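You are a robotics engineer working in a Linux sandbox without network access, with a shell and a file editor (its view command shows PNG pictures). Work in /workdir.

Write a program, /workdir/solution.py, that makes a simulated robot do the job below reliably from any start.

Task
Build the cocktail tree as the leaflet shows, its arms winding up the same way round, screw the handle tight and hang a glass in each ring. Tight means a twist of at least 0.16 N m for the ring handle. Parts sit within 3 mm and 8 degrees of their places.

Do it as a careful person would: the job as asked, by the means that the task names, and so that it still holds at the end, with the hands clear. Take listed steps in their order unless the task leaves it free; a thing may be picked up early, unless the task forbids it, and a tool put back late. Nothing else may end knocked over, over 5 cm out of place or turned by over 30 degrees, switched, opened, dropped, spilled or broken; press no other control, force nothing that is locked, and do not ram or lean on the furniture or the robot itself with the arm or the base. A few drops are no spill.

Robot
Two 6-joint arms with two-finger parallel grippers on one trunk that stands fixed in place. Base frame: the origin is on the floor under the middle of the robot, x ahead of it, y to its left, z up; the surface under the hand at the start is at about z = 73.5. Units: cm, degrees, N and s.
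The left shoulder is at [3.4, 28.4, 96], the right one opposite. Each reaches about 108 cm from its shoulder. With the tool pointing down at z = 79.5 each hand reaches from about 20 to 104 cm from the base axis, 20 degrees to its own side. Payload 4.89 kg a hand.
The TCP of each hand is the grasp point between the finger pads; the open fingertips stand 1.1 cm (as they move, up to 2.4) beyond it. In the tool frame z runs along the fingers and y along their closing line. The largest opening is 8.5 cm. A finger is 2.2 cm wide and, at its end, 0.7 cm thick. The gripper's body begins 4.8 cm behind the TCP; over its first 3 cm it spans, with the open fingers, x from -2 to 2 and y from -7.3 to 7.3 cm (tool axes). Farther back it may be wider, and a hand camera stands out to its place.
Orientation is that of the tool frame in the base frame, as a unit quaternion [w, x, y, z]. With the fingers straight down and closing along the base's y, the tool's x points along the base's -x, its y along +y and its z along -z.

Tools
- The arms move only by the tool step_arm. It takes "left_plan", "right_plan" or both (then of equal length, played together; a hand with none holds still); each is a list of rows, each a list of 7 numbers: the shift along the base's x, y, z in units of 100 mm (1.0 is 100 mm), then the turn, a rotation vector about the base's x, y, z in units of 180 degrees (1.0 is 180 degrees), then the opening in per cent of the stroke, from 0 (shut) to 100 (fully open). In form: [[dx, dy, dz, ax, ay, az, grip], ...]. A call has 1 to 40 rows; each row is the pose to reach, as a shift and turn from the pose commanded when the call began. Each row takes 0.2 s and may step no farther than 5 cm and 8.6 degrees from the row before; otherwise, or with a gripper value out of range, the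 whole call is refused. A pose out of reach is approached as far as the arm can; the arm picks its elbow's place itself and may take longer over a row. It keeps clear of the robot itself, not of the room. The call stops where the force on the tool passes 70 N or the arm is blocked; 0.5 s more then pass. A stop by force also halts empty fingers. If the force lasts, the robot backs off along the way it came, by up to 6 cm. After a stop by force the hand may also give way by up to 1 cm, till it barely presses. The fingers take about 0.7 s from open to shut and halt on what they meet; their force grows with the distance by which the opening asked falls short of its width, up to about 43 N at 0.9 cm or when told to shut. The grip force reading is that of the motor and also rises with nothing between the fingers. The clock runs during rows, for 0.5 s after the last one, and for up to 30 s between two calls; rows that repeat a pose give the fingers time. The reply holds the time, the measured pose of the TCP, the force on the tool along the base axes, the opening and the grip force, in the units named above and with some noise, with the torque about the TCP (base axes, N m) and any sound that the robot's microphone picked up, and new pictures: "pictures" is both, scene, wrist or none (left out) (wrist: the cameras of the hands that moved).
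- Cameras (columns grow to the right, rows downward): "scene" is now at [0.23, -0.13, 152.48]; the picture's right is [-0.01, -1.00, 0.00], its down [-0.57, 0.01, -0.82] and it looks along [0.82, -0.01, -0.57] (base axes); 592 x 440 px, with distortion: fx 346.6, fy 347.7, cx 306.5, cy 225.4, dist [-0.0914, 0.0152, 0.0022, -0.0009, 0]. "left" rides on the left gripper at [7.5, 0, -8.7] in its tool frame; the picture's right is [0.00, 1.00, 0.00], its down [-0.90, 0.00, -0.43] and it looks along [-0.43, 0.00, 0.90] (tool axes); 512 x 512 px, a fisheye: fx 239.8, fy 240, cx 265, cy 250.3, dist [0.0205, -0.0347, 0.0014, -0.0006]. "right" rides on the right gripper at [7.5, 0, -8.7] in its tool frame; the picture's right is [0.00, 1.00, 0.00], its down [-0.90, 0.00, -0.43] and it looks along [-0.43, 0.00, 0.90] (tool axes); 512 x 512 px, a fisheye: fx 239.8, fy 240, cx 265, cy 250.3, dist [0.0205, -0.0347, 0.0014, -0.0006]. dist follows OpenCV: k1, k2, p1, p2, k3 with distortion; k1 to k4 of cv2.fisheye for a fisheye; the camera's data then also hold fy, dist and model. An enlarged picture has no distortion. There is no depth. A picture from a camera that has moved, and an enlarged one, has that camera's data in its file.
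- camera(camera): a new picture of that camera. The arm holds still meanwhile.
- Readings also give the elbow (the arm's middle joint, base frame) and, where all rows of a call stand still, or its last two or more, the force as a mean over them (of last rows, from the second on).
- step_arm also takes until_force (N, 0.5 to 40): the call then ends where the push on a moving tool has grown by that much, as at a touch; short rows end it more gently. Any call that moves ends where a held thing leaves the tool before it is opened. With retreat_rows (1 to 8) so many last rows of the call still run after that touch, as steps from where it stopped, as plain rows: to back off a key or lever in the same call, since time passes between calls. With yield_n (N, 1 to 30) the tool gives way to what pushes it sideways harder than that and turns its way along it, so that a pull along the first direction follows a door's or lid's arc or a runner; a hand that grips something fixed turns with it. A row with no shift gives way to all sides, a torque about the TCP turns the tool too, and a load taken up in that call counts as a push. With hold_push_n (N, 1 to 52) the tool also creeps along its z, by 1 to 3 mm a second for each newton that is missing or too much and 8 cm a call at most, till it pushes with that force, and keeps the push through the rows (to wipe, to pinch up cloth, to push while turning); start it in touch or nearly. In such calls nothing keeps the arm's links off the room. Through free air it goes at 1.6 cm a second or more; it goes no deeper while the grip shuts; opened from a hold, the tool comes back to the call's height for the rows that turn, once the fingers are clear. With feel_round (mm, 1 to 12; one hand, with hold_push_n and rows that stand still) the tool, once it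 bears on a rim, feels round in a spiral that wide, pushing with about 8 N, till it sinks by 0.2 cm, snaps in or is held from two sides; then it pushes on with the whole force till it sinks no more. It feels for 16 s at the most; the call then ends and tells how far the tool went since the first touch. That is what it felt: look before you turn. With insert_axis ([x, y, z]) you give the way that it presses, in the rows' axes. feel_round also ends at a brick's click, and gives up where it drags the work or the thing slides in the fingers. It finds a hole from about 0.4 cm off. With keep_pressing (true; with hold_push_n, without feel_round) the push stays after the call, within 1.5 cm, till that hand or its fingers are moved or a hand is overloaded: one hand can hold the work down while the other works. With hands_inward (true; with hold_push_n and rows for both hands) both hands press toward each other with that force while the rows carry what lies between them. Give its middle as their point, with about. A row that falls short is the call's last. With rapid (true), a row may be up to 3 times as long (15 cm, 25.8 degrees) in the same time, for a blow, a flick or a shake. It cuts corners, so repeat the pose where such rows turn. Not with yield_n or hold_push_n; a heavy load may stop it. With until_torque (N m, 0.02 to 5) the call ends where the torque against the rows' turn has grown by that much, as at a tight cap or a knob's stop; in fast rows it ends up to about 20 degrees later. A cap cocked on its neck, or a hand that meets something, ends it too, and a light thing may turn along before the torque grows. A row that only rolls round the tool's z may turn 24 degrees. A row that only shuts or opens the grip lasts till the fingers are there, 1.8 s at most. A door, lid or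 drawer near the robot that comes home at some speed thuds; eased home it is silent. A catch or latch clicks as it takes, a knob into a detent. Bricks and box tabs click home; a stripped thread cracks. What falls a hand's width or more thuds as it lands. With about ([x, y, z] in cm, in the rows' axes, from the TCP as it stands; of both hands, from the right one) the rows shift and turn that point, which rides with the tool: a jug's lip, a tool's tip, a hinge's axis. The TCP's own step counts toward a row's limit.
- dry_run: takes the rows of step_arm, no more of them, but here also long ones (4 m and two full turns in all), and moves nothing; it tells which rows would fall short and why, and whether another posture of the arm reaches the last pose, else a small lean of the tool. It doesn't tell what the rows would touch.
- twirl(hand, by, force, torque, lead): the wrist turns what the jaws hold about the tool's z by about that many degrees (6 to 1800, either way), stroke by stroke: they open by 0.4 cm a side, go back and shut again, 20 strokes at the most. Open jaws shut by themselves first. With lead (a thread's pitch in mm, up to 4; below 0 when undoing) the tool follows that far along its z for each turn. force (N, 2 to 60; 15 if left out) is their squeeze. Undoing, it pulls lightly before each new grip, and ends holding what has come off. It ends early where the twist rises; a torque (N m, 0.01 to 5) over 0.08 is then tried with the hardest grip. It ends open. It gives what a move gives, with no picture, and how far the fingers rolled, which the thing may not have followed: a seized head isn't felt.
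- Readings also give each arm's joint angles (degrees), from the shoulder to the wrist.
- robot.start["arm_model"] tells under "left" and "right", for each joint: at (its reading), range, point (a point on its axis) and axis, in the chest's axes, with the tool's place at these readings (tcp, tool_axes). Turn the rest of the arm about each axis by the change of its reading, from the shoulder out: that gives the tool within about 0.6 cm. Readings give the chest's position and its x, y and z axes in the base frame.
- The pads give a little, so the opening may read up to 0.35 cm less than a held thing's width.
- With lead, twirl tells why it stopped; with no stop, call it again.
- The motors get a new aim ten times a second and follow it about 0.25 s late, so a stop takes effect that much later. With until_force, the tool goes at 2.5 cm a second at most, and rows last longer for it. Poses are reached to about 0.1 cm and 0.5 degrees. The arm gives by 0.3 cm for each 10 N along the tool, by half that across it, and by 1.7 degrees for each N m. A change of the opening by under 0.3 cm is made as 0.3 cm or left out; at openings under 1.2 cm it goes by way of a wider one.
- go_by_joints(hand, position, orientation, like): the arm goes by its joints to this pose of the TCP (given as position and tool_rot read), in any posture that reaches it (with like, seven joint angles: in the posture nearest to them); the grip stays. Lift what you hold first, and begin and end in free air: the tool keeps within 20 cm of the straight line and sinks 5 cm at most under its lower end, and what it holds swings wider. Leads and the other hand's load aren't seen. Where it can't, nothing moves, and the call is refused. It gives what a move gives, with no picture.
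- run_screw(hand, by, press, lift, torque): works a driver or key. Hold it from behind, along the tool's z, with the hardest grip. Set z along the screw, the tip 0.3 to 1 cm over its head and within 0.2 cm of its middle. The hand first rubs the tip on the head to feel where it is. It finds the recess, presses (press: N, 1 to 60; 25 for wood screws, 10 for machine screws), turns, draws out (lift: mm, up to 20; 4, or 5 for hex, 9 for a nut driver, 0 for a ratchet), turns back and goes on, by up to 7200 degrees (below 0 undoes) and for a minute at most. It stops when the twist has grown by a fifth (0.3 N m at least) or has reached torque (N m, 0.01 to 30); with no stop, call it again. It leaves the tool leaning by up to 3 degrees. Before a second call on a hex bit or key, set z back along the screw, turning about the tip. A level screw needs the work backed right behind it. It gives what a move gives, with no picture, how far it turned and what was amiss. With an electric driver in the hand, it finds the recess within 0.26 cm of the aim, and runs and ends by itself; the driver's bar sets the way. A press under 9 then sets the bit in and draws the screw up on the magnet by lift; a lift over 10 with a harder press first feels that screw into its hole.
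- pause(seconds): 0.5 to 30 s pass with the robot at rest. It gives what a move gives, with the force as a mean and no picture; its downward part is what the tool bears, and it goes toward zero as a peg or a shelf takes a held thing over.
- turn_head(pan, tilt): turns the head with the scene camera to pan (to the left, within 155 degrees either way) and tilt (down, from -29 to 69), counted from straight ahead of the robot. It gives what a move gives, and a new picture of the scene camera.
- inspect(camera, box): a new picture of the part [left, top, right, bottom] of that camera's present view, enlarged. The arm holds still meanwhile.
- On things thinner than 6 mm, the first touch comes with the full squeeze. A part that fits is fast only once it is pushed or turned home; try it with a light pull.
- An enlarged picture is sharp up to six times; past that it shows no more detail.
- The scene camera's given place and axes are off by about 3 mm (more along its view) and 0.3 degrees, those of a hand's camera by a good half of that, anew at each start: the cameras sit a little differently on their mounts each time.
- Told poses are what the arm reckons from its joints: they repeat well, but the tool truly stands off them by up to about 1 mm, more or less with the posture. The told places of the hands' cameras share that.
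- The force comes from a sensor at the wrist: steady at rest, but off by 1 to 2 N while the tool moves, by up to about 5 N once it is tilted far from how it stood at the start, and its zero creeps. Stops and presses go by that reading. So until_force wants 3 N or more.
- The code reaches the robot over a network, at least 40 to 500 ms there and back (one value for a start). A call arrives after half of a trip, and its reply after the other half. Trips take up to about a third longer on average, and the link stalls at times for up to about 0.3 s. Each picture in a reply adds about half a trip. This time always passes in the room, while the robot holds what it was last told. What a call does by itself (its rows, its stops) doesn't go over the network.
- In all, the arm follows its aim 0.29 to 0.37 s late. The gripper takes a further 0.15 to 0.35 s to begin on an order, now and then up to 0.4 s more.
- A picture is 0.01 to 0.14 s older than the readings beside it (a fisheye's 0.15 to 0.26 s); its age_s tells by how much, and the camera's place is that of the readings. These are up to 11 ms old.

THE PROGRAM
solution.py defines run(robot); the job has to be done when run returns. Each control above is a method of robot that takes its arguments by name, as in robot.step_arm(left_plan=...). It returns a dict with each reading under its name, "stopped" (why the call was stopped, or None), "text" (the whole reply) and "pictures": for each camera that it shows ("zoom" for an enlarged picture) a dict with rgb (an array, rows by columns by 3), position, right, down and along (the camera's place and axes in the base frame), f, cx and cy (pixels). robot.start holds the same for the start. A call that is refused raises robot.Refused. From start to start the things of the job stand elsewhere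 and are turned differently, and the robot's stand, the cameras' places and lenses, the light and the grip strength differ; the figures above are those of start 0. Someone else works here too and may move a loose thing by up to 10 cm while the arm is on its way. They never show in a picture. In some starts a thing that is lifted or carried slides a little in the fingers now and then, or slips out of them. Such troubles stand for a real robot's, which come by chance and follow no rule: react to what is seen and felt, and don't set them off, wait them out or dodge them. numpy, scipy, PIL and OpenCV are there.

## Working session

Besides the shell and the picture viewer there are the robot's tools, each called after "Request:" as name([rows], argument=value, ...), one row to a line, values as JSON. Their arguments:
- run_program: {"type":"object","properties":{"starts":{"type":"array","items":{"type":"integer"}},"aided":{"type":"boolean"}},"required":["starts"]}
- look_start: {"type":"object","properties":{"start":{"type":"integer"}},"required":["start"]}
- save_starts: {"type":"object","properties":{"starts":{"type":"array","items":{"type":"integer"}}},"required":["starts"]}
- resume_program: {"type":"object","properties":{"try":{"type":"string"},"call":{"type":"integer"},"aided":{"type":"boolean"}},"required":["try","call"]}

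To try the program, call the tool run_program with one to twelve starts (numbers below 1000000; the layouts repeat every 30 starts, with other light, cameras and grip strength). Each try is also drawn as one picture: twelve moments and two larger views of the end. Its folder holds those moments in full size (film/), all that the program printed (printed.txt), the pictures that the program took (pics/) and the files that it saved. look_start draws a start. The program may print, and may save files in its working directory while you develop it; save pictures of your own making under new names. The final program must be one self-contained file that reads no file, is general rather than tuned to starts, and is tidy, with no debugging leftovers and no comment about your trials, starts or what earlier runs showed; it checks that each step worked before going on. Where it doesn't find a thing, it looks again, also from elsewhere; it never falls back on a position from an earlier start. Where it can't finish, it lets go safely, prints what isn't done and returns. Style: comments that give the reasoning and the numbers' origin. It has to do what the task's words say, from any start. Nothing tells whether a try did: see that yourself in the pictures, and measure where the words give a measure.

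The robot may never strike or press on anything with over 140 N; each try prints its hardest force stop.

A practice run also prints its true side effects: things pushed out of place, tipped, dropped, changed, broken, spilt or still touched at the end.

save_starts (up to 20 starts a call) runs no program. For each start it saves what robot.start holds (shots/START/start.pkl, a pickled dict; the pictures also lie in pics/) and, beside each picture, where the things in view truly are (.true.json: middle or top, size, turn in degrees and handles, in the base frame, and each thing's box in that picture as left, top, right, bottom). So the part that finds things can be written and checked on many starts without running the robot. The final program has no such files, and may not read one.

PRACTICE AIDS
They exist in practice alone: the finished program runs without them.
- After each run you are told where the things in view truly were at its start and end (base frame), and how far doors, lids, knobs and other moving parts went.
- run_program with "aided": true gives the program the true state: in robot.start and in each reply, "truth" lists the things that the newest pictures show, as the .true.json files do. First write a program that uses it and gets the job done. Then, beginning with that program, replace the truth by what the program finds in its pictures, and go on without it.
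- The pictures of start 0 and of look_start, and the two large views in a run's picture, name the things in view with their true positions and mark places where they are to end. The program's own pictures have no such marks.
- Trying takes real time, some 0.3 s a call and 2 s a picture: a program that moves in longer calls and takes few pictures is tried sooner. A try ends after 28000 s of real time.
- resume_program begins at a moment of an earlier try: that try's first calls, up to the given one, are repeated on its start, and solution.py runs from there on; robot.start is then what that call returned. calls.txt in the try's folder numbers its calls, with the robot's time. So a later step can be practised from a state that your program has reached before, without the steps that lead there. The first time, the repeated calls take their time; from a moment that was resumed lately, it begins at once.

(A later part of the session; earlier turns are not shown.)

Request:
run_program(starts=[83,84,85,86,87,88,89,90,91,92])

```text
start 83: the program ran to its end; ended at 1035 s after 429 calls; force stops 0; side effects: none; picture: runs/049_start83/film.png
truly, at the start (base frame, cm): long sleeve middle [90.3, -4.5, 78.1], turned -90.0 degrees; ring arm middle [90.8, 27.2, 75.4], turned 90.0 degrees; cordial glass middle [90.8, -18.0, 79.4], turned -90.0 degrees; short spacer middle [82.8, -4.0, 74.9], turned -90.0 degrees; ring arm middle [81.8, 27.2, 75.4], turned 90.0 degrees; cordial glass middle [90.8, -28.0, 79.4], turned -90.0 degrees; short spacer middle [75.8, -4.0, 74.9], turned -90.0 degrees; ring arm middle [72.8, 27.2, 75.4], turned 90.0 degrees; cordial glass middle [81.3, -18.5, 79.4], turned -90.0 degrees; short spacer middle [75.8, -10.5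, 74.9], turned -90.0 degrees; ring arm middle [87.8, 42.2, 75.4], turned 90.0 degrees; cordial glass middle [81.3, -28.5, 79.4], turned -90.0 degrees; short spacer middle [82.8, -10.5, 74.9], turned -90.0 degrees; ring arm middle [78.8, 42.2, 75.4], turned 90.0 degrees; cordial glass middle [72.3, -23.0, 79.4], turned -90.0 degrees; top collar middle [90.3, -11.0, 74.8], turned -90.0 degrees
truly, at the end (base frame, cm): long sleeve middle [83.6, 10.7, 80.8], turned -80.0 degrees; ring arm middle [87.3, 7.9, 91.5], turned -38.0 degrees; cordial glass middle [80.9, 2.6, 86.0], turned -78.0 degrees; short spacer middle [83.6, 10.8, 87.0], turned -84.0 degrees; ring arm middle [82.4, 15.3, 97.5], turned 104.0 degrees; cordial glass middle [75.2, 11.0, 83.0], turned -59.0 degrees; short spacer middle [83.6, 10.8, 96.0], turned -85.0 degrees; ring arm middle [78.9, 10.9, 85.5], turned 178.0 degrees; cordial glass middle [81.4, 18.9, 95.0], turned -67.0 degrees; short spacer middle [83.6, 10.8, 93.0], turned -61.0 degrees; ring arm middle [82.0, 6.3, 88.5], turned -109.0 degrees; cordial glass middle [90.4, 5.5, 89.0], turned 34.0 degrees; short spacer middle [83.7, 10.8, 90.0], turned -83.0 degrees; ring arm middle [87.5, 13.4, 94.5], turned 33.0 degrees; cordial glass middle [90.5, 15.4, 92.0], turned -63.0 degrees; top collar middle [83.6, 10.7, 98.9], turned 12.0 degrees
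the tree is built, its handle is tight and all five glasses hang

start 84: the program ran to its end; ended at 1030 s after 429 calls; force stops 0; side effects: none; picture: runs/049_start84/film.png
truly, at the start (base frame, cm): long sleeve middle [90.3, -4.5, 78.1], turned -90.0 degrees; ring arm middle [90.8, 27.2, 75.4], turned 90.0 degrees; cordial glass middle [90.8, -18.0, 79.4], turned -90.0 degrees; short spacer middle [82.8, -4.0, 74.9], turned -90.0 degrees; ring arm middle [81.8, 27.2, 75.4], turned 90.0 degrees; cordial glass middle [90.8, -28.0, 79.4], turned -90.0 degrees; short spacer middle [75.8, -4.0, 74.9], turned -90.0 degrees; ring arm middle [72.8, 27.2, 75.4], turned 90.0 degrees; cordial glass middle [81.3, -18.5, 79.4], turned -90.0 degrees; short spacer middle [75.8, -10.5, 74.9], turned -90.0 degrees; ring arm middle [87.8, 42.2, 75.4], turned 90.0 degrees; cordial glass middle [81.3, -28.5, 79.4], turned -90.0 degrees; short spacer middle [82.8, -10.5, 74.9], turned -90.0 degrees; ring arm middle [78.8, 42.2, 75.4], turned 90.0 degrees; cordial glass middle [72.3, -23.0, 79.4], turned -90.0 degrees; top collar middle [90.3, -11.0, 74.8], turned -90.0 degrees
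truly, at the end (base frame, cm): long sleeve middle [83.5, 10.7, 80.8], turned -81.0 degrees; ring arm middle [87.2, 7.8, 91.5], turned -38.0 degrees; cordial glass middle [80.6, 2.7, 86.0], turned -72.0 degrees; short spacer middle [83.4, 10.7, 87.0], turned -84.0 degrees; ring arm middle [78.8, 10.9, 85.5], turned 178.0 degrees; cordial glass middle [75.0, 11.0, 83.0], turned -29.0 degrees; short spacer middle [83.5, 10.8, 93.0], turned -85.0 degrees; ring arm middle [82.3, 15.3, 97.5], turned 105.0 degrees; cordial glass middle [90.5, 15.4, 92.0], turned -109.0 degrees; short spacer middle [83.5, 10.7, 90.0], turned -68.0 degrees; ring arm middle [81.9, 6.3, 88.5], turned -110.0 degrees; cordial glass middle [90.3, 5.5, 89.0], turned 35.0 degrees; short spacer middle [83.5, 10.8, 96.0], turned -80.0 degrees; ring arm middle [87.4, 13.3, 94.5], turned 34.0 degrees; cordial glass middle [81.3, 18.9, 95.0], turned -61.0 degrees; top collar middle [83.5, 10.6, 98.9], turned 29.0 degrees
the tree is built, its handle is tight and all five glasses hang

start 85: the program ran to its end; ended at 1112 s after 473 calls; force stops 0; side effects: none; picture: runs/049_start85/film.png
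truly, at the start (base frame, cm): long sleeve middle [90.3, -4.5, 78.1], turned -90.0 degrees; ring arm middle [90.8, 27.2, 75.4], turned 90.0 degrees; cordial glass middle [90.8, -18.0, 79.4], turned -90.0 degrees; short spacer middle [82.8, -4.0, 74.9], turned -90.0 degrees; ring arm middle [81.8, 27.2, 75.4], turned 90.0 degrees; cordial glass middle [90.8, -28.0, 79.4], turned -90.0 degrees; short spacer middle [75.8, -4.0, 74.9], turned -90.0 degrees; ring arm middle [72.8, 27.2, 75.4], turned 90.0 degrees; cordial glass middle [81.3, -18.5, 79.4], turned -90.0 degrees; short spacer middle [75.8, -10.5, 74.9], turned -90.0 degrees; ring arm middle [87.8, 42.2, 75.4], turned 90.0 degrees; cordial glass middle [81.3, -28.5, 79.4], turned -90.0 degrees; short spacer middle [82.8, -10.5, 74.9], turned -90.0 degrees; ring arm middle [78.8, 42.2, 75.4], turned 90.0 degrees; cordial glass middle [72.3, -23.0, 79.4], turned -90.0 degrees; top collar middle [90.3, -11.0, 74.8], turned -90.0 degrees
truly, at the end (base frame, cm): long sleeve middle [83.4, 10.6, 80.8], turned -57.0 degrees; ring arm middle [87.2, 7.9, 91.5], turned -36.0 degrees; cordial glass middle [80.6, 2.7, 86.0], turned -73.0 degrees; short spacer middle [83.4, 10.6, 87.0], turned -83.0 degrees; ring arm middle [82.1, 15.2, 97.5], turned 105.0 degrees; cordial glass middle [74.9, 10.8, 83.0], turned -46.0 degrees; short spacer middle [83.4, 10.7, 96.0], turned -81.0 degrees; ring arm middle [78.7, 10.7, 85.5], turned 179.0 degrees; cordial glass middle [90.4, 15.5, 92.0], turned -103.0 degrees; short spacer middle [83.4, 10.6, 93.0], turned -59.0 degrees; ring arm middle [81.9, 6.2, 88.5], turned -109.0 degrees; cordial glass middle [90.2, 5.6, 89.0], turned 35.0 degrees; short spacer middle [83.4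, 10.7, 90.0], turned -80.0 degrees; ring arm middle [87.3, 13.3, 94.5], turned 35.0 degrees; cordial glass middle [81.1, 18.8, 95.0], turned -53.0 degrees; top collar middle [83.4, 10.5, 98.9], turned -44.0 degrees
setback: the right hand was stopped: stopped in row 1 (right hand): the held thing left the tool; the commanded pose is now the measured one
the ring arm has slipped out of the fingers
setback: the glass is not as it was
setback: the glass is not as it was
the tree is built, its handle is tight and all five glasses hang

start 86: the program ran to its end; ended at 1023 s after 428 calls; force stops 0; side effects: none; picture: runs/049_start86/film.png
truly, at the start (base frame, cm): long sleeve middle [90.3, -4.5, 78.1], turned -90.0 degrees; ring arm middle [90.8, 27.2, 75.4], turned 90.0 degrees; cordial glass middle [90.8, -18.0, 79.4], turned -90.0 degrees; short spacer middle [82.8, -4.0, 74.9], turned -90.0 degrees; ring arm middle [81.8, 27.2, 75.4], turned 90.0 degrees; cordial glass middle [90.8, -28.0, 79.4], turned -90.0 degrees; short spacer middle [75.8, -4.0, 74.9], turned -90.0 degrees; ring arm middle [72.8, 27.2, 75.4], turned 90.0 degrees; cordial glass middle [81.3, -18.5, 79.4], turned -90.0 degrees; short spacer middle [75.8, -10.5, 74.9], turned -90.0 degrees; ring arm middle [87.8, 42.2, 75.4], turned 90.0 degrees; cordial glass middle [81.3, -28.5, 79.4], turned -90.0 degrees; short spacer middle [82.8, -10.5, 74.9], turned -90.0 degrees; ring arm middle [78.8, 42.2, 75.4], turned 90.0 degrees; cordial glass middle [72.3, -23.0, 79.4], turned -90.0 degrees; top collar middle [90.3, -11.0, 74.8], turned -90.0 degrees
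truly, at the end (base frame, cm): long sleeve middle [83.5, 10.6, 80.8], turned -78.0 degrees; ring arm middle [87.3, 7.8, 91.5], turned -36.0 degrees; cordial glass middle [80.8, 2.5, 86.0], turned -79.0 degrees; short spacer middle [83.4, 10.6, 87.0], turned -84.0 degrees; ring arm middle [78.7, 10.7, 85.5], turned 179.0 degrees; cordial glass middle [75.0, 10.8, 83.0], turned -47.0 degrees; short spacer middle [83.5, 10.6, 93.0], turned -84.0 degrees; ring arm middle [82.1, 15.1, 97.5], turned 106.0 degrees; cordial glass middle [90.5, 15.5, 92.0], turned -109.0 degrees; short spacer middle [83.5, 10.6, 90.0], turned -65.0 degrees; ring arm middle [82.0, 6.2, 88.5], turned -108.0 degrees; cordial glass middle [90.3, 5.6, 89.0], turned 35.0 degrees; short spacer middle [83.5, 10.6, 96.0], turned -78.0 degrees; ring arm middle [87.3, 13.3, 94.5], turned 35.0 degrees; cordial glass middle [81.1, 18.8, 95.0], turned -60.0 degrees; top collar middle [83.5, 10.5, 98.9], turned 24.0 degrees
the tree is built, its handle is tight and all five glasses hang

start 87: the program ran to its end; ended at 1155 s after 484 calls; force stops 0; side effects: none; picture: runs/049_start87/film.png
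truly, at the start (base frame, cm): long sleeve middle [90.3, -4.5, 78.1], turned -90.0 degrees; ring arm middle [90.8, 27.2, 75.4], turned 90.0 degrees; cordial glass middle [90.8, -18.0, 79.4], turned -90.0 degrees; short spacer middle [82.8, -4.0, 74.9], turned -90.0 degrees; ring arm middle [81.8, 27.2, 75.4], turned 90.0 degrees; cordial glass middle [90.8, -28.0, 79.4], turned -90.0 degrees; short spacer middle [75.8, -4.0, 74.9], turned -90.0 degrees; ring arm middle [72.8, 27.2, 75.4], turned 90.0 degrees; cordial glass middle [81.3, -18.5, 79.4], turned -90.0 degrees; short spacer middle [75.8, -10.5, 74.9], turned -90.0 degrees; ring arm middle [87.8, 42.2, 75.4], turned 90.0 degrees; cordial glass middle [81.3, -28.5, 79.4], turned -90.0 degrees; short spacer middle [82.8, -10.5, 74.9], turned -90.0 degrees; ring arm middle [78.8, 42.2, 75.4], turned 90.0 degrees; cordial glass middle [72.3, -23.0, 79.4], turned -90.0 degrees; top collar middle [90.3, -11.0, 74.8], turned -90.0 degrees
truly, at the end (base frame, cm): long sleeve middle [83.7, 10.5, 80.8], turned -79.0 degrees; ring arm middle [87.4, 7.7, 91.5], turned -37.0 degrees; cordial glass middle [80.9, 2.5, 86.0], turned -78.0 degrees; short spacer middle [83.6, 10.6, 87.0], turned -82.0 degrees; ring arm middle [79.0, 10.7, 85.5], turned 178.0 degrees; cordial glass middle [75.2, 10.8, 83.0], turned -59.0 degrees; short spacer middle [83.7, 10.6, 93.0], turned -85.0 degrees; ring arm middle [82.4, 15.1, 97.5], turned 105.0 degrees; cordial glass middle [81.5, 18.8, 95.0], turned -66.0 degrees; short spacer middle [83.7, 10.5, 90.0], turned -67.0 degrees; ring arm middle [82.1, 6.1, 88.5], turned -109.0 degrees; cordial glass middle [90.5, 5.4, 89.0], turned 35.0 degrees; short spacer middle [83.7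, 10.6, 96.0], turned -79.0 degrees; ring arm middle [87.5, 13.2, 94.5], turned 34.0 degrees; cordial glass middle [90.7, 15.4, 92.0], turned -65.0 degrees; top collar middle [83.6, 10.5, 98.9], turned 9.0 degrees
setback: the left hand was stopped: stopped in row 7 (left hand): the held thing left the tool; the commanded pose is now the measured one
the ring arm has slipped out of the fingers
setback: the glass is not as it was
the tree is built, its handle is tight and all five glasses hang

start 88: the program ran to its end; ended at 1047 s after 479 calls; force stops 0; side effects: none; picture: runs/049_start88/film.png
truly, at the start (base frame, cm): long sleeve middle [90.3, -4.5, 78.1], turned -90.0 degrees; ring arm middle [90.8, 27.2, 75.4], turned 90.0 degrees; cordial glass middle [90.8, -18.0, 79.4], turned -90.0 degrees; short spacer middle [82.8, -4.0, 74.9], turned -90.0 degrees; ring arm middle [81.8, 27.2, 75.4], turned 90.0 degrees; cordial glass middle [90.8, -28.0, 79.4], turned -90.0 degrees; short spacer middle [75.8, -4.0, 74.9], turned -90.0 degrees; ring arm middle [72.8, 27.2, 75.4], turned 90.0 degrees; cordial glass middle [81.3, -18.5, 79.4], turned -90.0 degrees; short spacer middle [75.8, -10.5, 74.9], turned -90.0 degrees; ring arm middle [87.8, 42.2, 75.4], turned 90.0 degrees; cordial glass middle [81.3, -28.5, 79.4], turned -90.0 degrees; short spacer middle [82.8, -10.5, 74.9], turned -90.0 degrees; ring arm middle [78.8, 42.2, 75.4], turned 90.0 degrees; cordial glass middle [72.3, -23.0, 79.4], turned -90.0 degrees; top collar middle [90.3, -11.0, 74.8], turned -90.0 degrees
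truly, at the end (base frame, cm): long sleeve middle [83.8, 10.7, 80.8], turned -84.0 degrees; ring arm middle [87.6, 7.9, 91.5], turned -36.0 degrees; cordial glass middle [81.0, 2.7, 86.0], turned -80.0 degrees; short spacer middle [83.8, 10.7, 90.0], turned -86.0 degrees; ring arm middle [79.0, 10.8, 85.5], turned 179.0 degrees; cordial glass middle [75.3, 10.8, 83.0], turned -42.0 degrees; short spacer middle [83.7, 10.7, 87.0], turned -86.0 degrees; ring arm middle [82.5, 15.2, 97.5], turned 106.0 degrees; cordial glass middle [90.6, 15.5, 92.0], turned -104.0 degrees; short spacer middle [83.8, 10.7, 96.0], turned -79.0 degrees; ring arm middle [82.2, 6.2, 88.5], turned -109.0 degrees; cordial glass middle [90.6, 5.6, 89.0], turned 35.0 degrees; short spacer middle [83.7, 10.7, 93.0], turned -80.0 degrees; ring arm middle [87.6, 13.3, 94.5], turned 35.0 degrees; cordial glass middle [81.5, 18.8, 95.0], turned -60.0 degrees; top collar middle [83.7, 10.6, 98.9], turned 23.0 degrees
setback: the short spacer is not where it was
the tree is built, its handle is tight and all five glasses hang

start 89: the program ran to its end; ended at 1203 s after 455 calls; force stops 0; side effects: none; picture: runs/049_start89/film.png
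truly, at the start (base frame, cm): long sleeve middle [90.3, -4.5, 78.1], turned -90.0 degrees; ring arm middle [90.8, 27.2, 75.4], turned 90.0 degrees; cordial glass middle [90.8, -18.0, 79.4], turned -90.0 degrees; short spacer middle [82.8, -4.0, 74.9], turned -90.0 degrees; ring arm middle [81.8, 27.2, 75.4], turned 90.0 degrees; cordial glass middle [90.8, -28.0, 79.4], turned -90.0 degrees; short spacer middle [75.8, -4.0, 74.9], turned -90.0 degrees; ring arm middle [72.8, 27.2, 75.4], turned 90.0 degrees; cordial glass middle [81.3, -18.5, 79.4], turned -90.0 degrees; short spacer middle [75.8, -10.5, 74.9], turned -90.0 degrees; ring arm middle [87.8, 42.2, 75.4], turned 90.0 degrees; cordial glass middle [81.3, -28.5, 79.4], turned -90.0 degrees; short spacer middle [82.8, -10.5, 74.9], turned -90.0 degrees; ring arm middle [78.8, 42.2, 75.4], turned 90.0 degrees; cordial glass middle [72.3, -23.0, 79.4], turned -90.0 degrees; top collar middle [90.3, -11.0, 74.8], turned -90.0 degrees
truly, at the end (base frame, cm): long sleeve middle [83.6, 10.5, 80.8], turned -79.0 degrees; ring arm middle [87.4, 7.7, 91.5], turned -37.0 degrees; cordial glass middle [80.8, 2.5, 86.0], turned -84.0 degrees; short spacer middle [83.6, 10.5, 87.0], turned -84.0 degrees; ring arm middle [78.9, 10.6, 85.5], turned 179.0 degrees; cordial glass middle [75.2, 10.7, 83.0], turned -43.0 degrees; short spacer middle [83.6, 10.5, 93.0], turned -86.0 degrees; ring arm middle [82.3, 15.0, 97.5], turned 105.0 degrees; cordial glass middle [90.7, 15.2, 92.0], turned -108.0 degrees; short spacer middle [83.6, 10.5, 90.0], turned -67.0 degrees; ring arm middle [82.0, 6.0, 88.5], turned -109.0 degrees; cordial glass middle [90.5, 5.3, 89.0], turned 34.0 degrees; short spacer middle [83.6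, 10.5, 96.0], turned -79.0 degrees; ring arm middle [87.5, 13.1, 94.5], turned 34.0 degrees; cordial glass middle [81.3, 18.7, 95.0], turned -60.0 degrees; top collar middle [83.6, 10.5, 98.9], turned 21.0 degrees
setback: the left hand was stopped: stopped in row 5 (left hand): the held thing left the tool; the commanded pose is now the measured one
the ring arm has slipped out of the fingers
setback: the glass is not as it was
the tree is built, its handle is tight and all five glasses hang

start 90: the program ran to its end; ended at 1000 s after 427 calls; force stops 0; side effects: none; picture: runs/049_start90/film.png
truly, at the start (base frame, cm): long sleeve middle [90.3, -4.5, 78.1], turned -90.0 degrees; ring arm middle [90.8, 27.2, 75.4], turned 90.0 degrees; cordial glass middle [90.8, -18.0, 79.4], turned -90.0 degrees; short spacer middle [82.8, -4.0, 74.9], turned -90.0 degrees; ring arm middle [81.8, 27.2, 75.4], turned 90.0 degrees; cordial glass middle [90.8, -28.0, 79.4], turned -90.0 degrees; short spacer middle [75.8, -4.0, 74.9], turned -90.0 degrees; ring arm middle [72.8, 27.2, 75.4], turned 90.0 degrees; cordial glass middle [81.3, -18.5, 79.4], turned -90.0 degrees; short spacer middle [75.8, -10.5, 74.9], turned -90.0 degrees; ring arm middle [87.8, 42.2, 75.4], turned 90.0 degrees; cordial glass middle [81.3, -28.5, 79.4], turned -90.0 degrees; short spacer middle [82.8, -10.5, 74.9], turned -90.0 degrees; ring arm middle [78.8, 42.2, 75.4], turned 90.0 degrees; cordial glass middle [72.3, -23.0, 79.4], turned -90.0 degrees; top collar middle [90.3, -11.0, 74.8], turned -90.0 degrees
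truly, at the end (base frame, cm): long sleeve middle [83.7, 10.7, 80.8], turned -80.0 degrees; ring arm middle [87.4, 7.8, 91.5], turned -37.0 degrees; cordial glass middle [80.8, 2.7, 86.0], turned -78.0 degrees; short spacer middle [83.7, 10.7, 87.0], turned -84.0 degrees; ring arm middle [79.0, 10.9, 85.5], turned 178.0 degrees; cordial glass middle [75.3, 11.0, 83.0], turned -59.0 degrees; short spacer middle [83.7, 10.7, 96.0], turned -85.0 degrees; ring arm middle [82.5, 15.3, 97.5], turned 105.0 degrees; cordial glass middle [90.8, 15.4, 92.0], turned -61.0 degrees; short spacer middle [83.7, 10.7, 93.0], turned -62.0 degrees; ring arm middle [82.1, 6.2, 88.5], turned -110.0 degrees; cordial glass middle [90.4, 5.5, 89.0], turned 35.0 degrees; short spacer middle [83.7, 10.7, 90.0], turned -81.0 degrees; ring arm middle [87.6, 13.3, 94.5], turned 34.0 degrees; cordial glass middle [81.5, 18.9, 95.0], turned -60.0 degrees; top collar middle [83.8, 10.8, 98.9], turned 14.0 degrees
the tree is built, its handle is tight and all five glasses hang

start 91: the program ran to its end; ended at 1100 s after 432 calls; force stops 0; side effects: none; picture: runs/049_start91/film.png
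truly, at the start (base frame, cm): long sleeve middle [90.3, -4.5, 78.1], turned -90.0 degrees; ring arm middle [90.8, 27.2, 75.4], turned 90.0 degrees; cordial glass middle [90.8, -18.0, 79.4], turned -90.0 degrees; short spacer middle [82.8, -4.0, 74.9], turned -90.0 degrees; ring arm middle [81.8, 27.2, 75.4], turned 90.0 degrees; cordial glass middle [90.8, -28.0, 79.4], turned -90.0 degrees; short spacer middle [75.8, -4.0, 74.9], turned -90.0 degrees; ring arm middle [72.8, 27.2, 75.4], turned 90.0 degrees; cordial glass middle [81.3, -18.5, 79.4], turned -90.0 degrees; short spacer middle [75.8, -10.5, 74.9], turned -90.0 degrees; ring arm middle [87.8, 42.2, 75.4], turned 90.0 degrees; cordial glass middle [81.3, -28.5, 79.4], turned -90.0 degrees; short spacer middle [82.8, -10.5, 74.9], turned -90.0 degrees; ring arm middle [78.8, 42.2, 75.4], turned 90.0 degrees; cordial glass middle [72.3, -23.0, 79.4], turned -90.0 degrees; top collar middle [90.3, -11.0, 74.8], turned -90.0 degrees
truly, at the end (base frame, cm): long sleeve middle [83.8, 10.6, 80.8], turned -80.0 degrees; ring arm middle [87.5, 7.8, 91.5], turned -37.0 degrees; cordial glass middle [80.7, 2.8, 86.0], turned -79.0 degrees; short spacer middle [83.7, 10.7, 87.0], turned -84.0 degrees; ring arm middle [79.1, 10.8, 85.5], turned 178.0 degrees; cordial glass middle [75.3, 10.9, 83.0], turned -47.0 degrees; short spacer middle [83.8, 10.7, 93.0], turned -91.0 degrees; ring arm middle [82.6, 15.2, 97.5], turned 103.0 degrees; cordial glass middle [90.9, 15.2, 92.0], turned -102.0 degrees; short spacer middle [83.8, 10.7, 90.0], turned -75.0 degrees; ring arm middle [82.1, 6.2, 88.5], turned -111.0 degrees; cordial glass middle [90.6, 5.5, 89.0], turned 35.0 degrees; short spacer middle [83.8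, 10.7, 96.0], turned -81.0 degrees; ring arm middle [87.7, 13.2, 94.5], turned 32.0 degrees; cordial glass middle [81.8, 18.9, 95.0], turned -60.0 degrees; top collar middle [83.8, 10.6, 98.9], turned 21.0 degrees
setback: the short spacer is not where it was
the tree is built, its handle is tight and all five glasses hang

start 92: the program ran to its end; ended at 1033 s after 434 calls; force stops 0; side effects: none; picture: runs/049_start92/film.png
truly, at the start (base frame, cm): long sleeve middle [90.3, -4.5, 78.1], turned -90.0 degrees; ring arm middle [90.8, 27.2, 75.4], turned 90.0 degrees; cordial glass middle [90.8, -18.0, 79.4], turned -90.0 degrees; short spacer middle [82.8, -4.0, 74.9], turned -90.0 degrees; ring arm middle [81.8, 27.2, 75.4], turned 90.0 degrees; cordial glass middle [90.8, -28.0, 79.4], turned -90.0 degrees; short spacer middle [75.8, -4.0, 74.9], turned -90.0 degrees; ring arm middle [72.8, 27.2, 75.4], turned 90.0 degrees; cordial glass middle [81.3, -18.5, 79.4], turned -90.0 degrees; short spacer middle [75.8, -10.5, 74.9], turned -90.0 degrees; ring arm middle [87.8, 42.2, 75.4], turned 90.0 degrees; cordial glass middle [81.3, -28.5, 79.4], turned -90.0 degrees; short spacer middle [82.8, -10.5, 74.9], turned -90.0 degrees; ring arm middle [78.8, 42.2, 75.4], turned 90.0 degrees; cordial glass middle [72.3, -23.0, 79.4], turned -90.0 degrees; top collar middle [90.3, -11.0, 74.8], turned -90.0 degrees
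truly, at the end (base frame, cm): long sleeve middle [83.5, 10.6, 80.8], turned -79.0 degrees; ring arm middle [87.2, 7.8, 91.5], turned -37.0 degrees; cordial glass middle [80.7, 2.6, 86.0], turned -73.0 degrees; short spacer middle [83.4, 10.6, 87.0], turned -83.0 degrees; ring arm middle [78.7, 10.7, 85.5], turned 179.0 degrees; cordial glass middle [75.0, 10.8, 83.0], turned -47.0 degrees; short spacer middle [83.4, 10.7, 93.0], turned -75.0 degrees; ring arm middle [82.2, 15.2, 97.5], turned 105.0 degrees; cordial glass middle [90.4, 15.6, 92.0], turned -108.0 degrees; short spacer middle [83.4, 10.6, 90.0], turned -78.0 degrees; ring arm middle [81.9, 6.2, 88.5], turned -109.0 degrees; cordial glass middle [90.2, 5.6, 89.0], turned 36.0 degrees; short spacer middle [83.5, 10.7, 96.0], turned -79.0 degrees; ring arm middle [87.3, 13.4, 94.5], turned 35.0 degrees; cordial glass middle [81.2, 18.8, 95.0], turned -60.0 degrees; top collar middle [83.4, 10.6, 98.9], turned 21.0 degrees
setback: the short spacer is not where it was
the tree is built, its handle is tight and all five glasses hang
```

View /workdir/runs/049_start87/film.png

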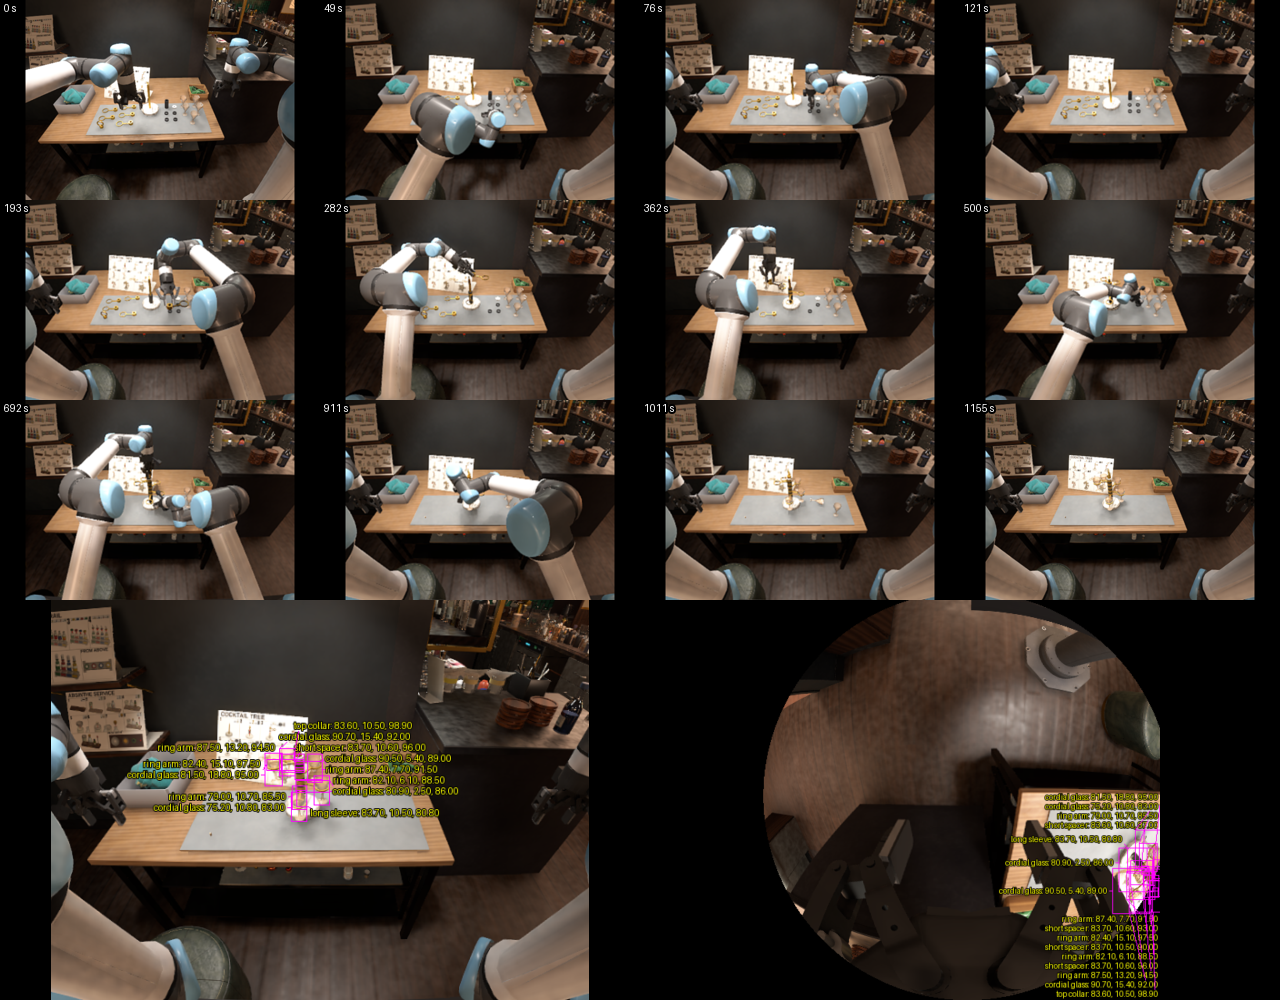

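```bash
cd /workdir && ls runs/049_start83 runs/049_start83/film && grep -n -i twirl runs/049_start83/calls.txt | head -20; for s in 83 84 85 86 87 88 89 90 91 92; do echo "== $s"; grep -i -E "twirl|until_torque" runs/049_start$s/calls.txt | cut -c1-260 | tail -4; done
```

```text
runs/049_start83:
calls.txt
film
film.png
pics
printed.txt
solution.py

runs/049_start83/film:
00_0s.png
01_49s.png
02_76s.png
03_120s.png
04_165s.png
05_238s.png
06_309s.png
07_437s.png
08_551s.png
09_769s.png
10_904s.png
11_1035s.png
== 83
== 84
== 85
== 86
== 87
== 88
== 89
== 90
== 91
== 92
```

```bash
cd /workdir && sed -n 420,860p solution.py
```

```text
    def strength(self, angle, pixels=None):
        """Contrast across an edge whose normal has this angle, less the contrast along it."""
        a, b = self.tensor if pixels is None else (
            map_coordinates(t, [pixels[..., 1], pixels[..., 0]], order=1) for t in self.tensor)
        return np.sqrt(np.maximum(a * np.cos(2 * angle) + b * np.sin(2 * angle), 0))

    def edge_maps(self, slack):
        """For each direction, how sure (0 to 1) an edge is within `slack` pixels."""
        if slack not in self.maps:
            disc = cv2.getStructuringElement(cv2.MORPH_ELLIPSE, (2 * slack + 1,) * 2)
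            maps = []
            for k in range(DIRECTIONS):
                strength = self.strength(np.pi * k / DIRECTIONS).astype(np.float32)
                sure = strength ** 2 / (strength ** 2 + (1.5 * self.faint) ** 2)
                # Where edges crowd (print, wood grain), one more of them proves little.
                sure = np.maximum(sure - 0.6 * cv2.blur(sure, (8 * slack + 13,) * 2), 0)
                maps.append(cv2.GaussianBlur(cv2.dilate(sure, disc), (0, 0), 0.5 * slack))
            self.maps[slack] = np.array(maps)
        return self.maps[slack]

    def colour_mask(self, colour):
        """Pixels of a part's colour, judged against the grey mat."""
        if colour not in self.maps:
            tone = np.log(self.smooth + 5)
            cast = np.abs(tone - tone[..., 1:2]).max(2)
            grey = (cast < 0.25) & (self.smooth[..., 1] > 60) & (self.smooth[..., 1] < 215)
            mat = np.median(tone[grey], 0) if grey.any() else np.median(tone)
            red, green, blue = np.moveaxis(tone - mat, 2, 0)
            self.maps.update(dark=green < -0.35,
                             white=(green > 0.15) & (blue - green > -0.2),
                             brass=(blue - green < -0.3) & (red - green < 0.6 * (green - blue)))
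        return self.maps[colour]

    def sample(self, image, points, *layer):
        """The image's values at the points."""
        pixels = self.project(points)
        column, row = np.moveaxis(np.clip(np.rint(pixels), 0, self.limit).astype(int), -1, 0)
        return np.where(self.shows(pixels), image[(*layer, row, column)], UNSEEN)


def match(picture, thing, shifts, slack, count=120, others=None):
    """How well the thing's outline lies on edges (0 to 1) at each shift, within slack (cm)."""
    points, tangents = thing.outline(picture.eye, np.clip(thing.kind.size / 12, 0.15, 0.6))
    some = np.linspace(0, len(points) - 1, min(count, len(points))).astype(int)
    points, normals = points[some], picture.normals(points[some], tangents[some])
    seen = in_sight(points, picture.eye, picture.others if others is None else others)
    direction = np.rint(np.arctan2(normals[:, 1], normals[:, 0]) / np.pi * DIRECTIONS).astype(int) % DIRECTIONS
    maps = picture.edge_maps(max(1, round(slack * picture.scale(thing.middle))))
    return np.concatenate([np.where(seen, picture.sample(maps, points + batch[:, None], direction), UNSEEN).mean(1)
                           for batch in np.array_split(shifts, 1 + len(shifts) // 4000)])


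def grid(half_x, half_y, step):
    """Level shifts that fill a rectangle about the origin."""
    x, y = (step * np.arange(-int(half / step), int(half / step) + 1) for half in (half_x, half_y))
    return np.stack(np.meshgrid(x, y, [0.0]), -1).reshape(-1, 3)


def search(picture, thing, reach, step, turns=(0,), rises=(0,)):
    """The best match for a thing within `reach` of where it is thought to be."""
    shifts = np.vstack([grid(reach, reach, step) + UP * rise for rise in rises])
    best = Thing(thing.kind, thing.place, thing.rot, -1.0)
    for turn in turns:
        turned = Thing(thing.kind, thing.place, spin(turn) @ thing.rot)
        scores = match(picture, turned, shifts, 0.5 * step)
        if scores.max() > best.score:
            best = Thing(thing.kind, thing.place + shifts[scores.argmax()], turned.rot, scores.max())
    return best


def edge_offsets(picture, points, normals, reach):
    """Pixels from each point to the best edge along its normal, and whether there is one."""
    steps = np.arange(-np.ceil(reach) - 1, np.ceil(reach) + 1.1, 0.5)
    probes = picture.project(points)[:, None] + steps[:, None] * normals[:, None]
    strength = picture.strength(np.arctan2(normals[:, 1:], normals[:, :1]), probes)
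    before, here, after = strength[:, :-2], strength[:, 1:-1], strength[:, 2:]
    # Any clear ridge counts nearly as much as the strongest, so the nearest tends to win.
    merit = ((here >= before) & (here > after) & (here > picture.faint)) * (
        here / (here + 3 * picture.faint) * np.exp(-0.5 * (steps[1:-1] / reach) ** 2))
    index = np.arange(len(points)), merit.argmax(1)
    bend = np.minimum(before[index] - 2 * here[index] + after[index], -1e-9)
    between = np.clip(0.5 * (before[index] - after[index]) / bend, -0.5, 0.5)
    return steps[1:-1][index[1]] + 0.5 * between, merit[index] > 0


def refine(pictures, thing, slack, rise=0.0, tilt=0.0):
    """Pull the outline onto the edges, starting within `slack` of them.

    rise (cm) and tilt (degrees) tell how far the thing may differ in height and from its present
    axis. The result's score is the share of the outline that lies on an edge.
    """
    start, kind = thing, thing.kind
    # Expected spread of shift and turn; the edges' own is taken as 0.1 cm, as their errors go together.
    spread = np.maximum([1, 1, rise, *np.radians([tilt, tilt, 10 if kind.period else 0])], 1e-5)
    for reach in slack * np.array([1, 1, 0.7, 0.5, 0.35, 0.25, 0.15, 0.15]):
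        rows, offsets, weights, close = [], [], [], []
        for picture in pictures:
            scale = picture.scale(thing.middle)
            points, tangents = thing.outline(picture.eye, max(0.06, 6 / scale), picture.others)
            shown = picture.shows(picture.project(points), 4)
            points, normals = points[shown], picture.normals(points[shown], tangents[shown])
            pixels = max(reach * scale, 2.5)
            offset, found = edge_offsets(picture, points, normals, pixels)
            moved = picture.project(points[:, None] + 0.01 * np.eye(3)) - picture.project(points)[:, None]
            slope = (moved * normals[:, None]).sum(2) / (0.01 * scale)
            rows.append(np.hstack([slope, np.cross(points - thing.middle, slope)]))
            offsets.append(offset / scale)
            weights.append(found / (1 + (2 * offset / pixels) ** 2) ** 2)
            close.append(found & (np.abs(offset) < max(1.5, 0.02 * scale)))
        rows, offsets, weights, close = map(np.concatenate, (rows, offsets, weights, close))
        if len(rows) < 20:
            return Thing(kind, start.place, start.rot, 0.0)
        gone = np.r_[thing.middle - start.middle, Rotation.from_matrix(thing.rot @ start.rot.T).as_rotvec()]
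        weighted = rows.T * weights / 0.1 ** 2
        step = np.linalg.solve(weighted @ rows + np.diag(spread ** -2), weighted @ offsets - gone / spread ** 2)
        rot = Rotation.from_rotvec(step[3:]).as_matrix() @ thing.rot
        thing = Thing(kind, thing.middle + step[:3] - rot @ kind.middle, rot, close.mean())
    return thing


def locate(picture, thing, reach, turn=0.0, rise=0.0, tilt=0.0):
    """Search a close picture for the thing, within reach and rise (cm) and turn (degrees)."""
    step = max(0.05, reach / 12)
    turn_step = np.degrees(1.5 * step / thing.kind.size) if thing.kind.period else 0.0
    turns = np.linspace(-turn, turn, 1 + 2 * int(np.ceil(turn / turn_step))) if turn_step else (0,)
    found = search(picture, thing, reach, step, turns, 0.3 * np.arange(-int(rise / 0.3), int(rise / 0.3) + 1))
    if step > 0.1:
        found = search(picture, found, step, step / 3, {-0.4 * turn_step, 0, 0.4 * turn_step})
    found = refine([picture], found, 0.12, rise, tilt)
    # The search knows nothing of tilt, so a tilted outline starts far off; pull for as long as it gains.
    while tilt:
        nearer = refine([picture], refine([picture], found, 0.3, rise, tilt), 0.12, rise, tilt)
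        if nearer.score < found.score + 0.02:
            break
        found = nearer
    return found


def crowded(thing, others):
    """Whether the thing would stand where another one is."""
    return any(level_distance(thing.place, other.place) < 0.8 * (thing.kind.radius + other.kind.radius)
               for other in others)


def find_upset(picture, thing, height):
    """Search a close picture for a thing that may rest near its place, at this height, in any way."""
    standing, place, tries = thing.kind.standing, [*thing.middle[:2], height], []
    for tilt, roll in itertools.product(range(12, 109, 12), range(0, standing.period or 1, 30)):
        kind = Fallen(standing, tilt, roll)
        turns = np.linspace(0, 360, 1 + int(24 * np.sin(np.radians(tilt))), endpoint=False)
        tries.append(search(picture, Thing(kind, place), 2.5 + level_distance(kind.middle, 0), 0.4, turns))
    fits = [refine([picture], refine([picture], seen, 0.3, 0.3, 8), 0.12, 0.3, 8)
            for seen in sorted(tries, key=lambda seen: -seen.score)[:8]]
    seen = max(fits, key=lambda seen: seen.score)
    part = seen.kind.inside.carried(seen.place, seen.rot)
    upright = locate(picture, Thing(standing, place), 2.5, standing.period / 2)
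    if part.tilt < 5 or upright.score > seen.score:
        return upright
    roll, tilt, direction = Rotation.from_matrix(part.rot).as_euler('zyz', degrees=True)
    kind = Fallen(standing, tilt, roll)
    return Thing(kind, part.place - spin(direction) @ kind.inside.place, spin(direction), seen.score)


def coloured(picture, thing, shifts):
    """The share of the thing's face that has its colour, at each shift."""
    faces = thing.world(thing.kind.face) + shifts[:, None]
    return picture.sample(picture.colour_mask(thing.kind.colour), faces).mean(1)


def settle(picture, thing, reach):
    """Fit a thing that is within `reach` and a few degrees in a wide picture, and score it."""
    kind, here = thing.kind, np.zeros((1, 3))
    thing = search(picture, thing, reach, 0.15, np.arange(-6, 7, 2) if kind.period else (0,))
    thing = refine([picture], thing, 0.2)
    thing.score = match(picture, thing, here, 0.08, 200)[0]
    if kind.colour:
        thing.score *= min(1.0, coloured(picture, thing, here)[0] / 0.7)
    return thing


def candidates(picture, kind, area, height, most):
    """The likeliest things of a kind in an area of the table."""
    turns = np.arange(0, kind.period or 1, 8.0)
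    # What stands is first sought by its round hub alone; what lies has to be tried at every turn.
    shape, probes, step = (kind, turns, 0.5) if isinstance(kind, Fallen) else (
        Kind('hub', kind.solids[:1]) if kind.period else kind, [0], 0.25)
    places = np.r_[area.mean(0), height] + grid(*(area[1] - area[0]) / 2, step)
    places = places[picture.shows(picture.project(places + kind.middle[2] * UP))]
    if kind.colour:
        # Colour rules out nearly all places before the outline is tried.
        shares = [coloured(picture, Thing(kind, np.zeros(3), spin(turn)), places) for turn in probes]
        places = places[np.max(shares, 0) > 0.55]
    if not len(places):
        return []
    middle, found = places.mean(0), []
    scores = np.max([match(picture, Thing(shape, middle, spin(turn)), places - middle, 0.5 * step, 60, others=())
                     for turn in probes], 0)
    while len(found) < most and len(places) and scores.max() > UNSEEN:
        thing = Thing(kind, places[scores.argmax()])
        rest = level_distance(places, thing.place) > 1.6 * kind.radius
        places, scores = places[rest], scores[rest]
        centre = thing.place[None] + kind.middle[2] * UP
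        if not crowded(thing, picture.others) and in_sight(centre, picture.eye, picture.others)[0]:
            found.append(settle(picture, search(picture, thing, 0.5, 0.25, turns), 0.3))
    return found


def take_stock(pictures, wanted, area, height, verify):
    """The best matches for the wanted kinds and counts, upright or fallen, as `verify` returns them."""
    found = []
    for kind in SOUGHT:
        best, tried = [], []
        count = wanted[kind.standing] - sum(thing.kind.standing is kind.standing for thing in found)
        offered = [thing for picture in pictures if count
                   for thing in candidates(picture, kind, area, height, count + 2)]
        for thing in sorted(offered, key=lambda thing: -thing.score):
            if len(best) == count or len(tried) == count + 8 or thing.score < FAINT_MATCH:
                break
            again = any(level_distance(thing.place, other.place) < 1 for other in tried)
            if not again and not crowded(thing, best + pictures[0].others):
                tried.append(thing)
                best += filter(None, [verify(thing)])
        for picture in pictures:
            picture.others += best
        found += best
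    return found


# ---------------------------------------------------------------------------------------------
# Motion. A pose is [x, y, z, yaw, lean, bank]. The fingers close square to the yaw. At lean 0 they
# point down; a positive lean swings their tips towards the yaw and puts the hand's camera
# underneath, a negative one swings them away and puts the camera on top. A bank tilts their
# closing line, which is level for all but lying things.

RISE = np.array([0.0, 0.0, 1.0, 0.0, 0.0, 0.0])
POSE_WEIGHTS = np.array([1, 1, 1, 0.3, 0.3, 0.3])    # a degree swings the wrist by about 0.3 cm

# The arms' measures, as robot.start['arm_model'] gives them.
SHOULDER = np.array([6.0, 42.0, 0.0])     # where the first two joints' axes meet, from the chest
UPPER_ARM, FOREARM, WRIST_OFFSET, WRIST_LINK, TOOL_LENGTH = 42.5, 39.2, 13.4, 10.0, 24.2
ROLL_LIMIT = 171.0    # the last joint stops at 175
LINK_RADIUS = 5.0     # generous for the forearm and the wrist's housings
STROKE = 8.5
PAD_HALF_WIDTH = 1.1

FAST, STEADY, SLOW = 4.5, 2.5, 0.8        # cm a row
# Allowed for clutter round the kit. Behind it stands the leaflet, 23 high; beside it a tray, 10 high.
CLUTTER_BEHIND, CLUTTER_BESIDE = 25.0, 13.0


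def attitude(pose):
    """Rotation matrices of poses; their columns are the tool's axes."""
    yaw, lean, bank = pose[..., 3], np.radians(pose[..., 4:5]), np.radians(pose[..., 5:])
    across = heading(yaw + 90) * np.cos(bank) + UP * np.sin(bank)
    along = heading(yaw) * np.sin(lean) - np.cross(heading(yaw), across) * np.cos(lean)
    return np.stack([np.cross(across, along), across, along], -1)


def finger_reach(width):
    """How far the fingertips stand beyond the TCP: they swing on links 5.7 long."""
    return np.sqrt(5.7 ** 2 - (width / 2 - 0.55) ** 2) - 3.27


def hand_boxes(width):
    """Low and high corners of boxes, in the tool's frame, that cover the hand's +y half."""
    half, tip = width / 2, finger_reach(width)
    boxes = np.array([[-1.1, half, tip - 3.8, 1.1, half + 0.9, tip],                  # pad
                      [-1.4, half, tip - 5.8, 1.4, half + 3.3, tip - 3.7],            # finger's root
                      [-2.0, half, -4.8, 2.0, half + 1.6, max(tip - 4.0, -4.8)],      # its inner link
                      [-2.0, 0.0, -9.8, 2.0, min(half + 4.6, 7.3), -4.8],             # knuckles
                      [-3.8, 0.0, -15.0, 3.8, 3.8, -8.0],                             # body
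                      [-5.5, 0.0, -11.7, 10.0, 1.7, -8.0]])                           # camera's bracket
    return boxes[:, :3], boxes[:, 3:]


def grip_poses(thing, yaws, lean):
    """Poses that take a thing from these yaws.

    A leaning pad dips with one corner; that corner goes beside the thing's axis, so the pads
    bear on it along an upright line even where it is only 1 cm high.
    """
    yaws, kind, slant = np.asarray(yaws, float), thing.kind, np.radians(lean)
    tip, corner = finger_reach(kind.width), PAD_HALF_WIDTH * np.clip(lean / 35, -1, 1)
    ahead = tip * np.sin(slant) - corner * np.cos(slant)
    dip = tip * np.cos(slant) + PAD_HALF_WIDTH * abs(np.sin(slant))
    places = thing.world(UP * (kind.height - kind.bite + dip)) - ahead * heading(yaws)
    banks = np.degrees(np.arcsin(heading(yaws - 90) @ thing.rot[:, 2]))
    return np.concatenate([places, np.stack([yaws, np.full_like(yaws, lean), banks], -1)], -1)


def fill_in(corners, pace):
    """Poses along straight legs, at most `pace` cm and 7 degrees apart (a row allows 8.6)."""
    legs = []
    for a, b in itertools.pairwise(corners):
        count = max(np.linalg.norm((b - a)[:3]) / pace, np.linalg.norm((b - a)[3:]) / 7, 1)
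        legs.append(np.linspace(a, b, 1 + int(np.ceil(count)))[1:])
    return legs


class Room:
    """What a hand keeps clear of: known things, the table, and unknown clutter round the kit."""

    def __init__(self, things, mat, free_area):
        self.points = np.vstack([thing.skin for thing in things] + [np.zeros(3)])
        self.nearest, self.mat, (self.low, self.high) = cKDTree(self.points), mat, free_area

    def over_clutter(self, points):
        x, y, z = np.moveaxis(points, -1, 0)
        behind = np.maximum(self.high[0] - x, z - self.mat - CLUTTER_BEHIND)
        beside = np.maximum(np.minimum(self.high[1] - y, y - self.low[1]), z - self.mat - CLUTTER_BESIDE)
        return np.minimum(behind, beside)

    def clearance(self, points):
        return np.minimum.reduce([self.nearest.query(points, distance_upper_bound=10)[0],
                                  points[..., 2] - self.mat, self.over_clutter(points)])


def enlarge(robot, name, lens, local, radius):
    """Enlarged picture of a ball about a point, which is given in the camera's frame."""
    size = np.array(lens['rgb'].shape[1::-1])
    off_axis = np.hypot(*local[:2]) + 1e-9
    angle = np.arctan2(off_axis, local[2])
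    if lens.get('model') == 'fisheye':
        spread, stretch = angle, 1.0
    else:
        spread, stretch = np.tan(angle), 1 / np.cos(angle)
    spread *= 1 + lens['dist'][0] * spread ** 2 + lens['dist'][1] * spread ** 4
    # Past six times an enlargement shows no more detail.
    share = np.clip(2 * lens['f'] * stretch * radius / np.linalg.norm(local) / size[0], 1 / 6, 0.9)
    half = share * size / 2
    middle = np.clip([lens['cx'], lens['cy']] + lens['f'] * spread * local[:2] / off_axis, half, size - half)
    box = [int(v) for v in (*(middle - half), *(middle + half))]
    return robot.inspect(camera=name, box=box)['pictures']['zoom']


class Hand:
    """One arm with its gripper and camera. `load` is what it holds, in the tool's frame."""

    def __init__(self, robot, side):
        self.robot, self.side, self.reply = robot, side, robot.start
        self.outward = 1 if side == 'left' else -1
        self.shoulder = robot.start['chest position'] + SHOULDER * [1, self.outward, 1]
        # In front of the shoulder and to the side: out of the head camera's view of the table.
        self.rest = np.r_[self.shoulder + [42, 14 * self.outward, 8], 0, 0, 0]
        self.load, self.source, self.opening = None, None, STROKE
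        self.take_measured_pose()
        self.lens = robot.start['pictures'][side]
        self.camera_place = (self.lens['position'] - self.place) @ self.rot
        self.camera_axes = np.array([self.lens[axis] for axis in ('right', 'down', 'along')]) @ self.rot
        self.mount_error = np.zeros(3)

    def reading(self, name):
        return np.asarray(self.reply[f'{self.side}_{name}'])

    @property
    def place(self):
        return self.reading('position')

    @property
    def rot(self):
        return Rotation.from_quat(np.roll(self.reading('tool_rot'), -1)).as_matrix()

    @property
    def held(self):
        """The load, where it is in the room."""
        return self.load.carried(self.place, self.rot)

    @property
    def width(self):
        return self.load.kind.width if self.load else self.opening

    @property
    def grips(self):
        """Whether the fingers are held apart by the load; they may read 0.35 under its width."""
        return self.load.kind.least_width - 0.45 < self.reading('width') < self.load.kind.width + 0.25

    def take_measured_pose(self):
        rot = self.rot
        self.aim = self.place, rot
        yaw = bearing(rot[:, 1]) - 90
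        lean, bank = np.degrees(np.arcsin([rot[:, 2] @ heading(yaw), rot[2, 1]]))
        # A bank under 3 degrees is only the arm giving way, and is not to be kept up.
        self.pose = self.unwound(np.r_[self.place, yaw, lean, bank * (abs(bank) > 3)])

    def posture(self, poses):
        """For poses: the arm's spare reach, the last joint's roll, the bearing of the arm's plane,
        and points along its forearm and wrist."""
        _, across, along = np.moveaxis(attitude(poses), -1, 0)
        wrist = poses[..., :3] - TOOL_LENGTH * along
        x, y, _ = np.moveaxis(wrist - self.shoulder, -1, 0)
        aside = np.arcsin(np.minimum(WRIST_OFFSET / np.hypot(x, y), 1))
        plane = np.degrees(np.arctan2(y, x) + self.outward * aside)
        forward, normal = heading(plane), heading(plane + 90)
        link = unit(np.cross(along, normal))
        roll = np.degrees(np.arctan2(-(across * link).sum(-1), (across * np.cross(link, along)).sum(-1)))
        joint = wrist - WRIST_LINK * link
        end = joint + self.outward * WRIST_OFFSET * normal
        span = np.linalg.norm(end - self.shoulder, axis=-1)
        bend = np.arccos(np.clip((UPPER_ARM ** 2 + span ** 2 - FOREARM ** 2) / (2 * UPPER_ARM * span), -1, 1))
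        slope = (np.arcsin((end - self.shoulder)[..., 2] / span) + bend)[..., None]
        elbow = self.shoulder + UPPER_ARM * (forward * np.cos(slope) + UP * np.sin(slope))
        links = [(end, elbow, np.linspace(0, 0.6, 7)), (end, joint, np.linspace(-0.15, 1, 5)),
                 (joint, wrist, np.linspace(-0.3, 1, 5)), (wrist, poses[..., :3], np.linspace(-0.12, 0.3, 4))]
        points = np.stack([a + (b - a) * share for a, b, shares in links for share in shares], -2)
        return UPPER_ARM + FOREARM - span, roll, plane, points

    def unwound(self, pose):
        """The pose with its yaw counted as the last joint counts it, which cannot turn past its stop."""
        _, roll, plane, _ = self.posture(pose)
        return np.r_[pose[:3], plane + roll + wrap(pose[3] - plane - roll), pose[4:]]

    def clearance(self, poses, room, width, load=None):
        """Least gap to the room at each pose, up to 4 cm; negative where the arm cannot get there."""
        spare, roll, _, links = self.posture(poses)
        gaps = np.full(len(poses), -9.0)
        good = (spare > 0.3) & (np.abs(roll) < ROLL_LIMIT)
        if not good.any():
            return gaps
        places, rots = poses[good, :3], attitude(poses[good])
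        low, high = hand_boxes(width)

        def in_room(points):
            return places[:, None] + points @ rots.transpose(0, 2, 1)

        corners = np.array([[(x, y, z) for x in (a[0], b[0]) for y in (-b[1], b[1]) for z in (a[2], b[2])]
                            for a, b in zip(low, high)])
        gap = np.minimum.reduce([room.clearance(links[good]).min(1) - LINK_RADIUS,
                                 room.over_clutter(in_room(np.vstack(corners))).min(1),
                                 in_room(np.vstack(corners[3:]))[..., 2].min(1) - room.mat])
        if load is not None:
            gap = np.minimum(gap, room.clearance(in_room(load.skin[::2])).min(1))
        # The boxes lie within 12 cm of a point 7 cm behind the TCP.
        pairs = cKDTree(places - 7 * rots[..., 2]).sparse_distance_matrix(room.nearest, 16, output_type='ndarray')
        local = np.einsum('ni,nij->nj', room.points[pairs['j']] - places[pairs['i']], rots[pairs['i']])
        local[:, 1] = np.abs(local[:, 1])
        outside = np.maximum(np.maximum(low - local[:, None], local[:, None] - high), 0)
        np.minimum.at(gap, pairs['i'], np.linalg.norm(outside, axis=2).min(1))
        gaps[good] = np.minimum(gap, 4.0)
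        return gaps
```

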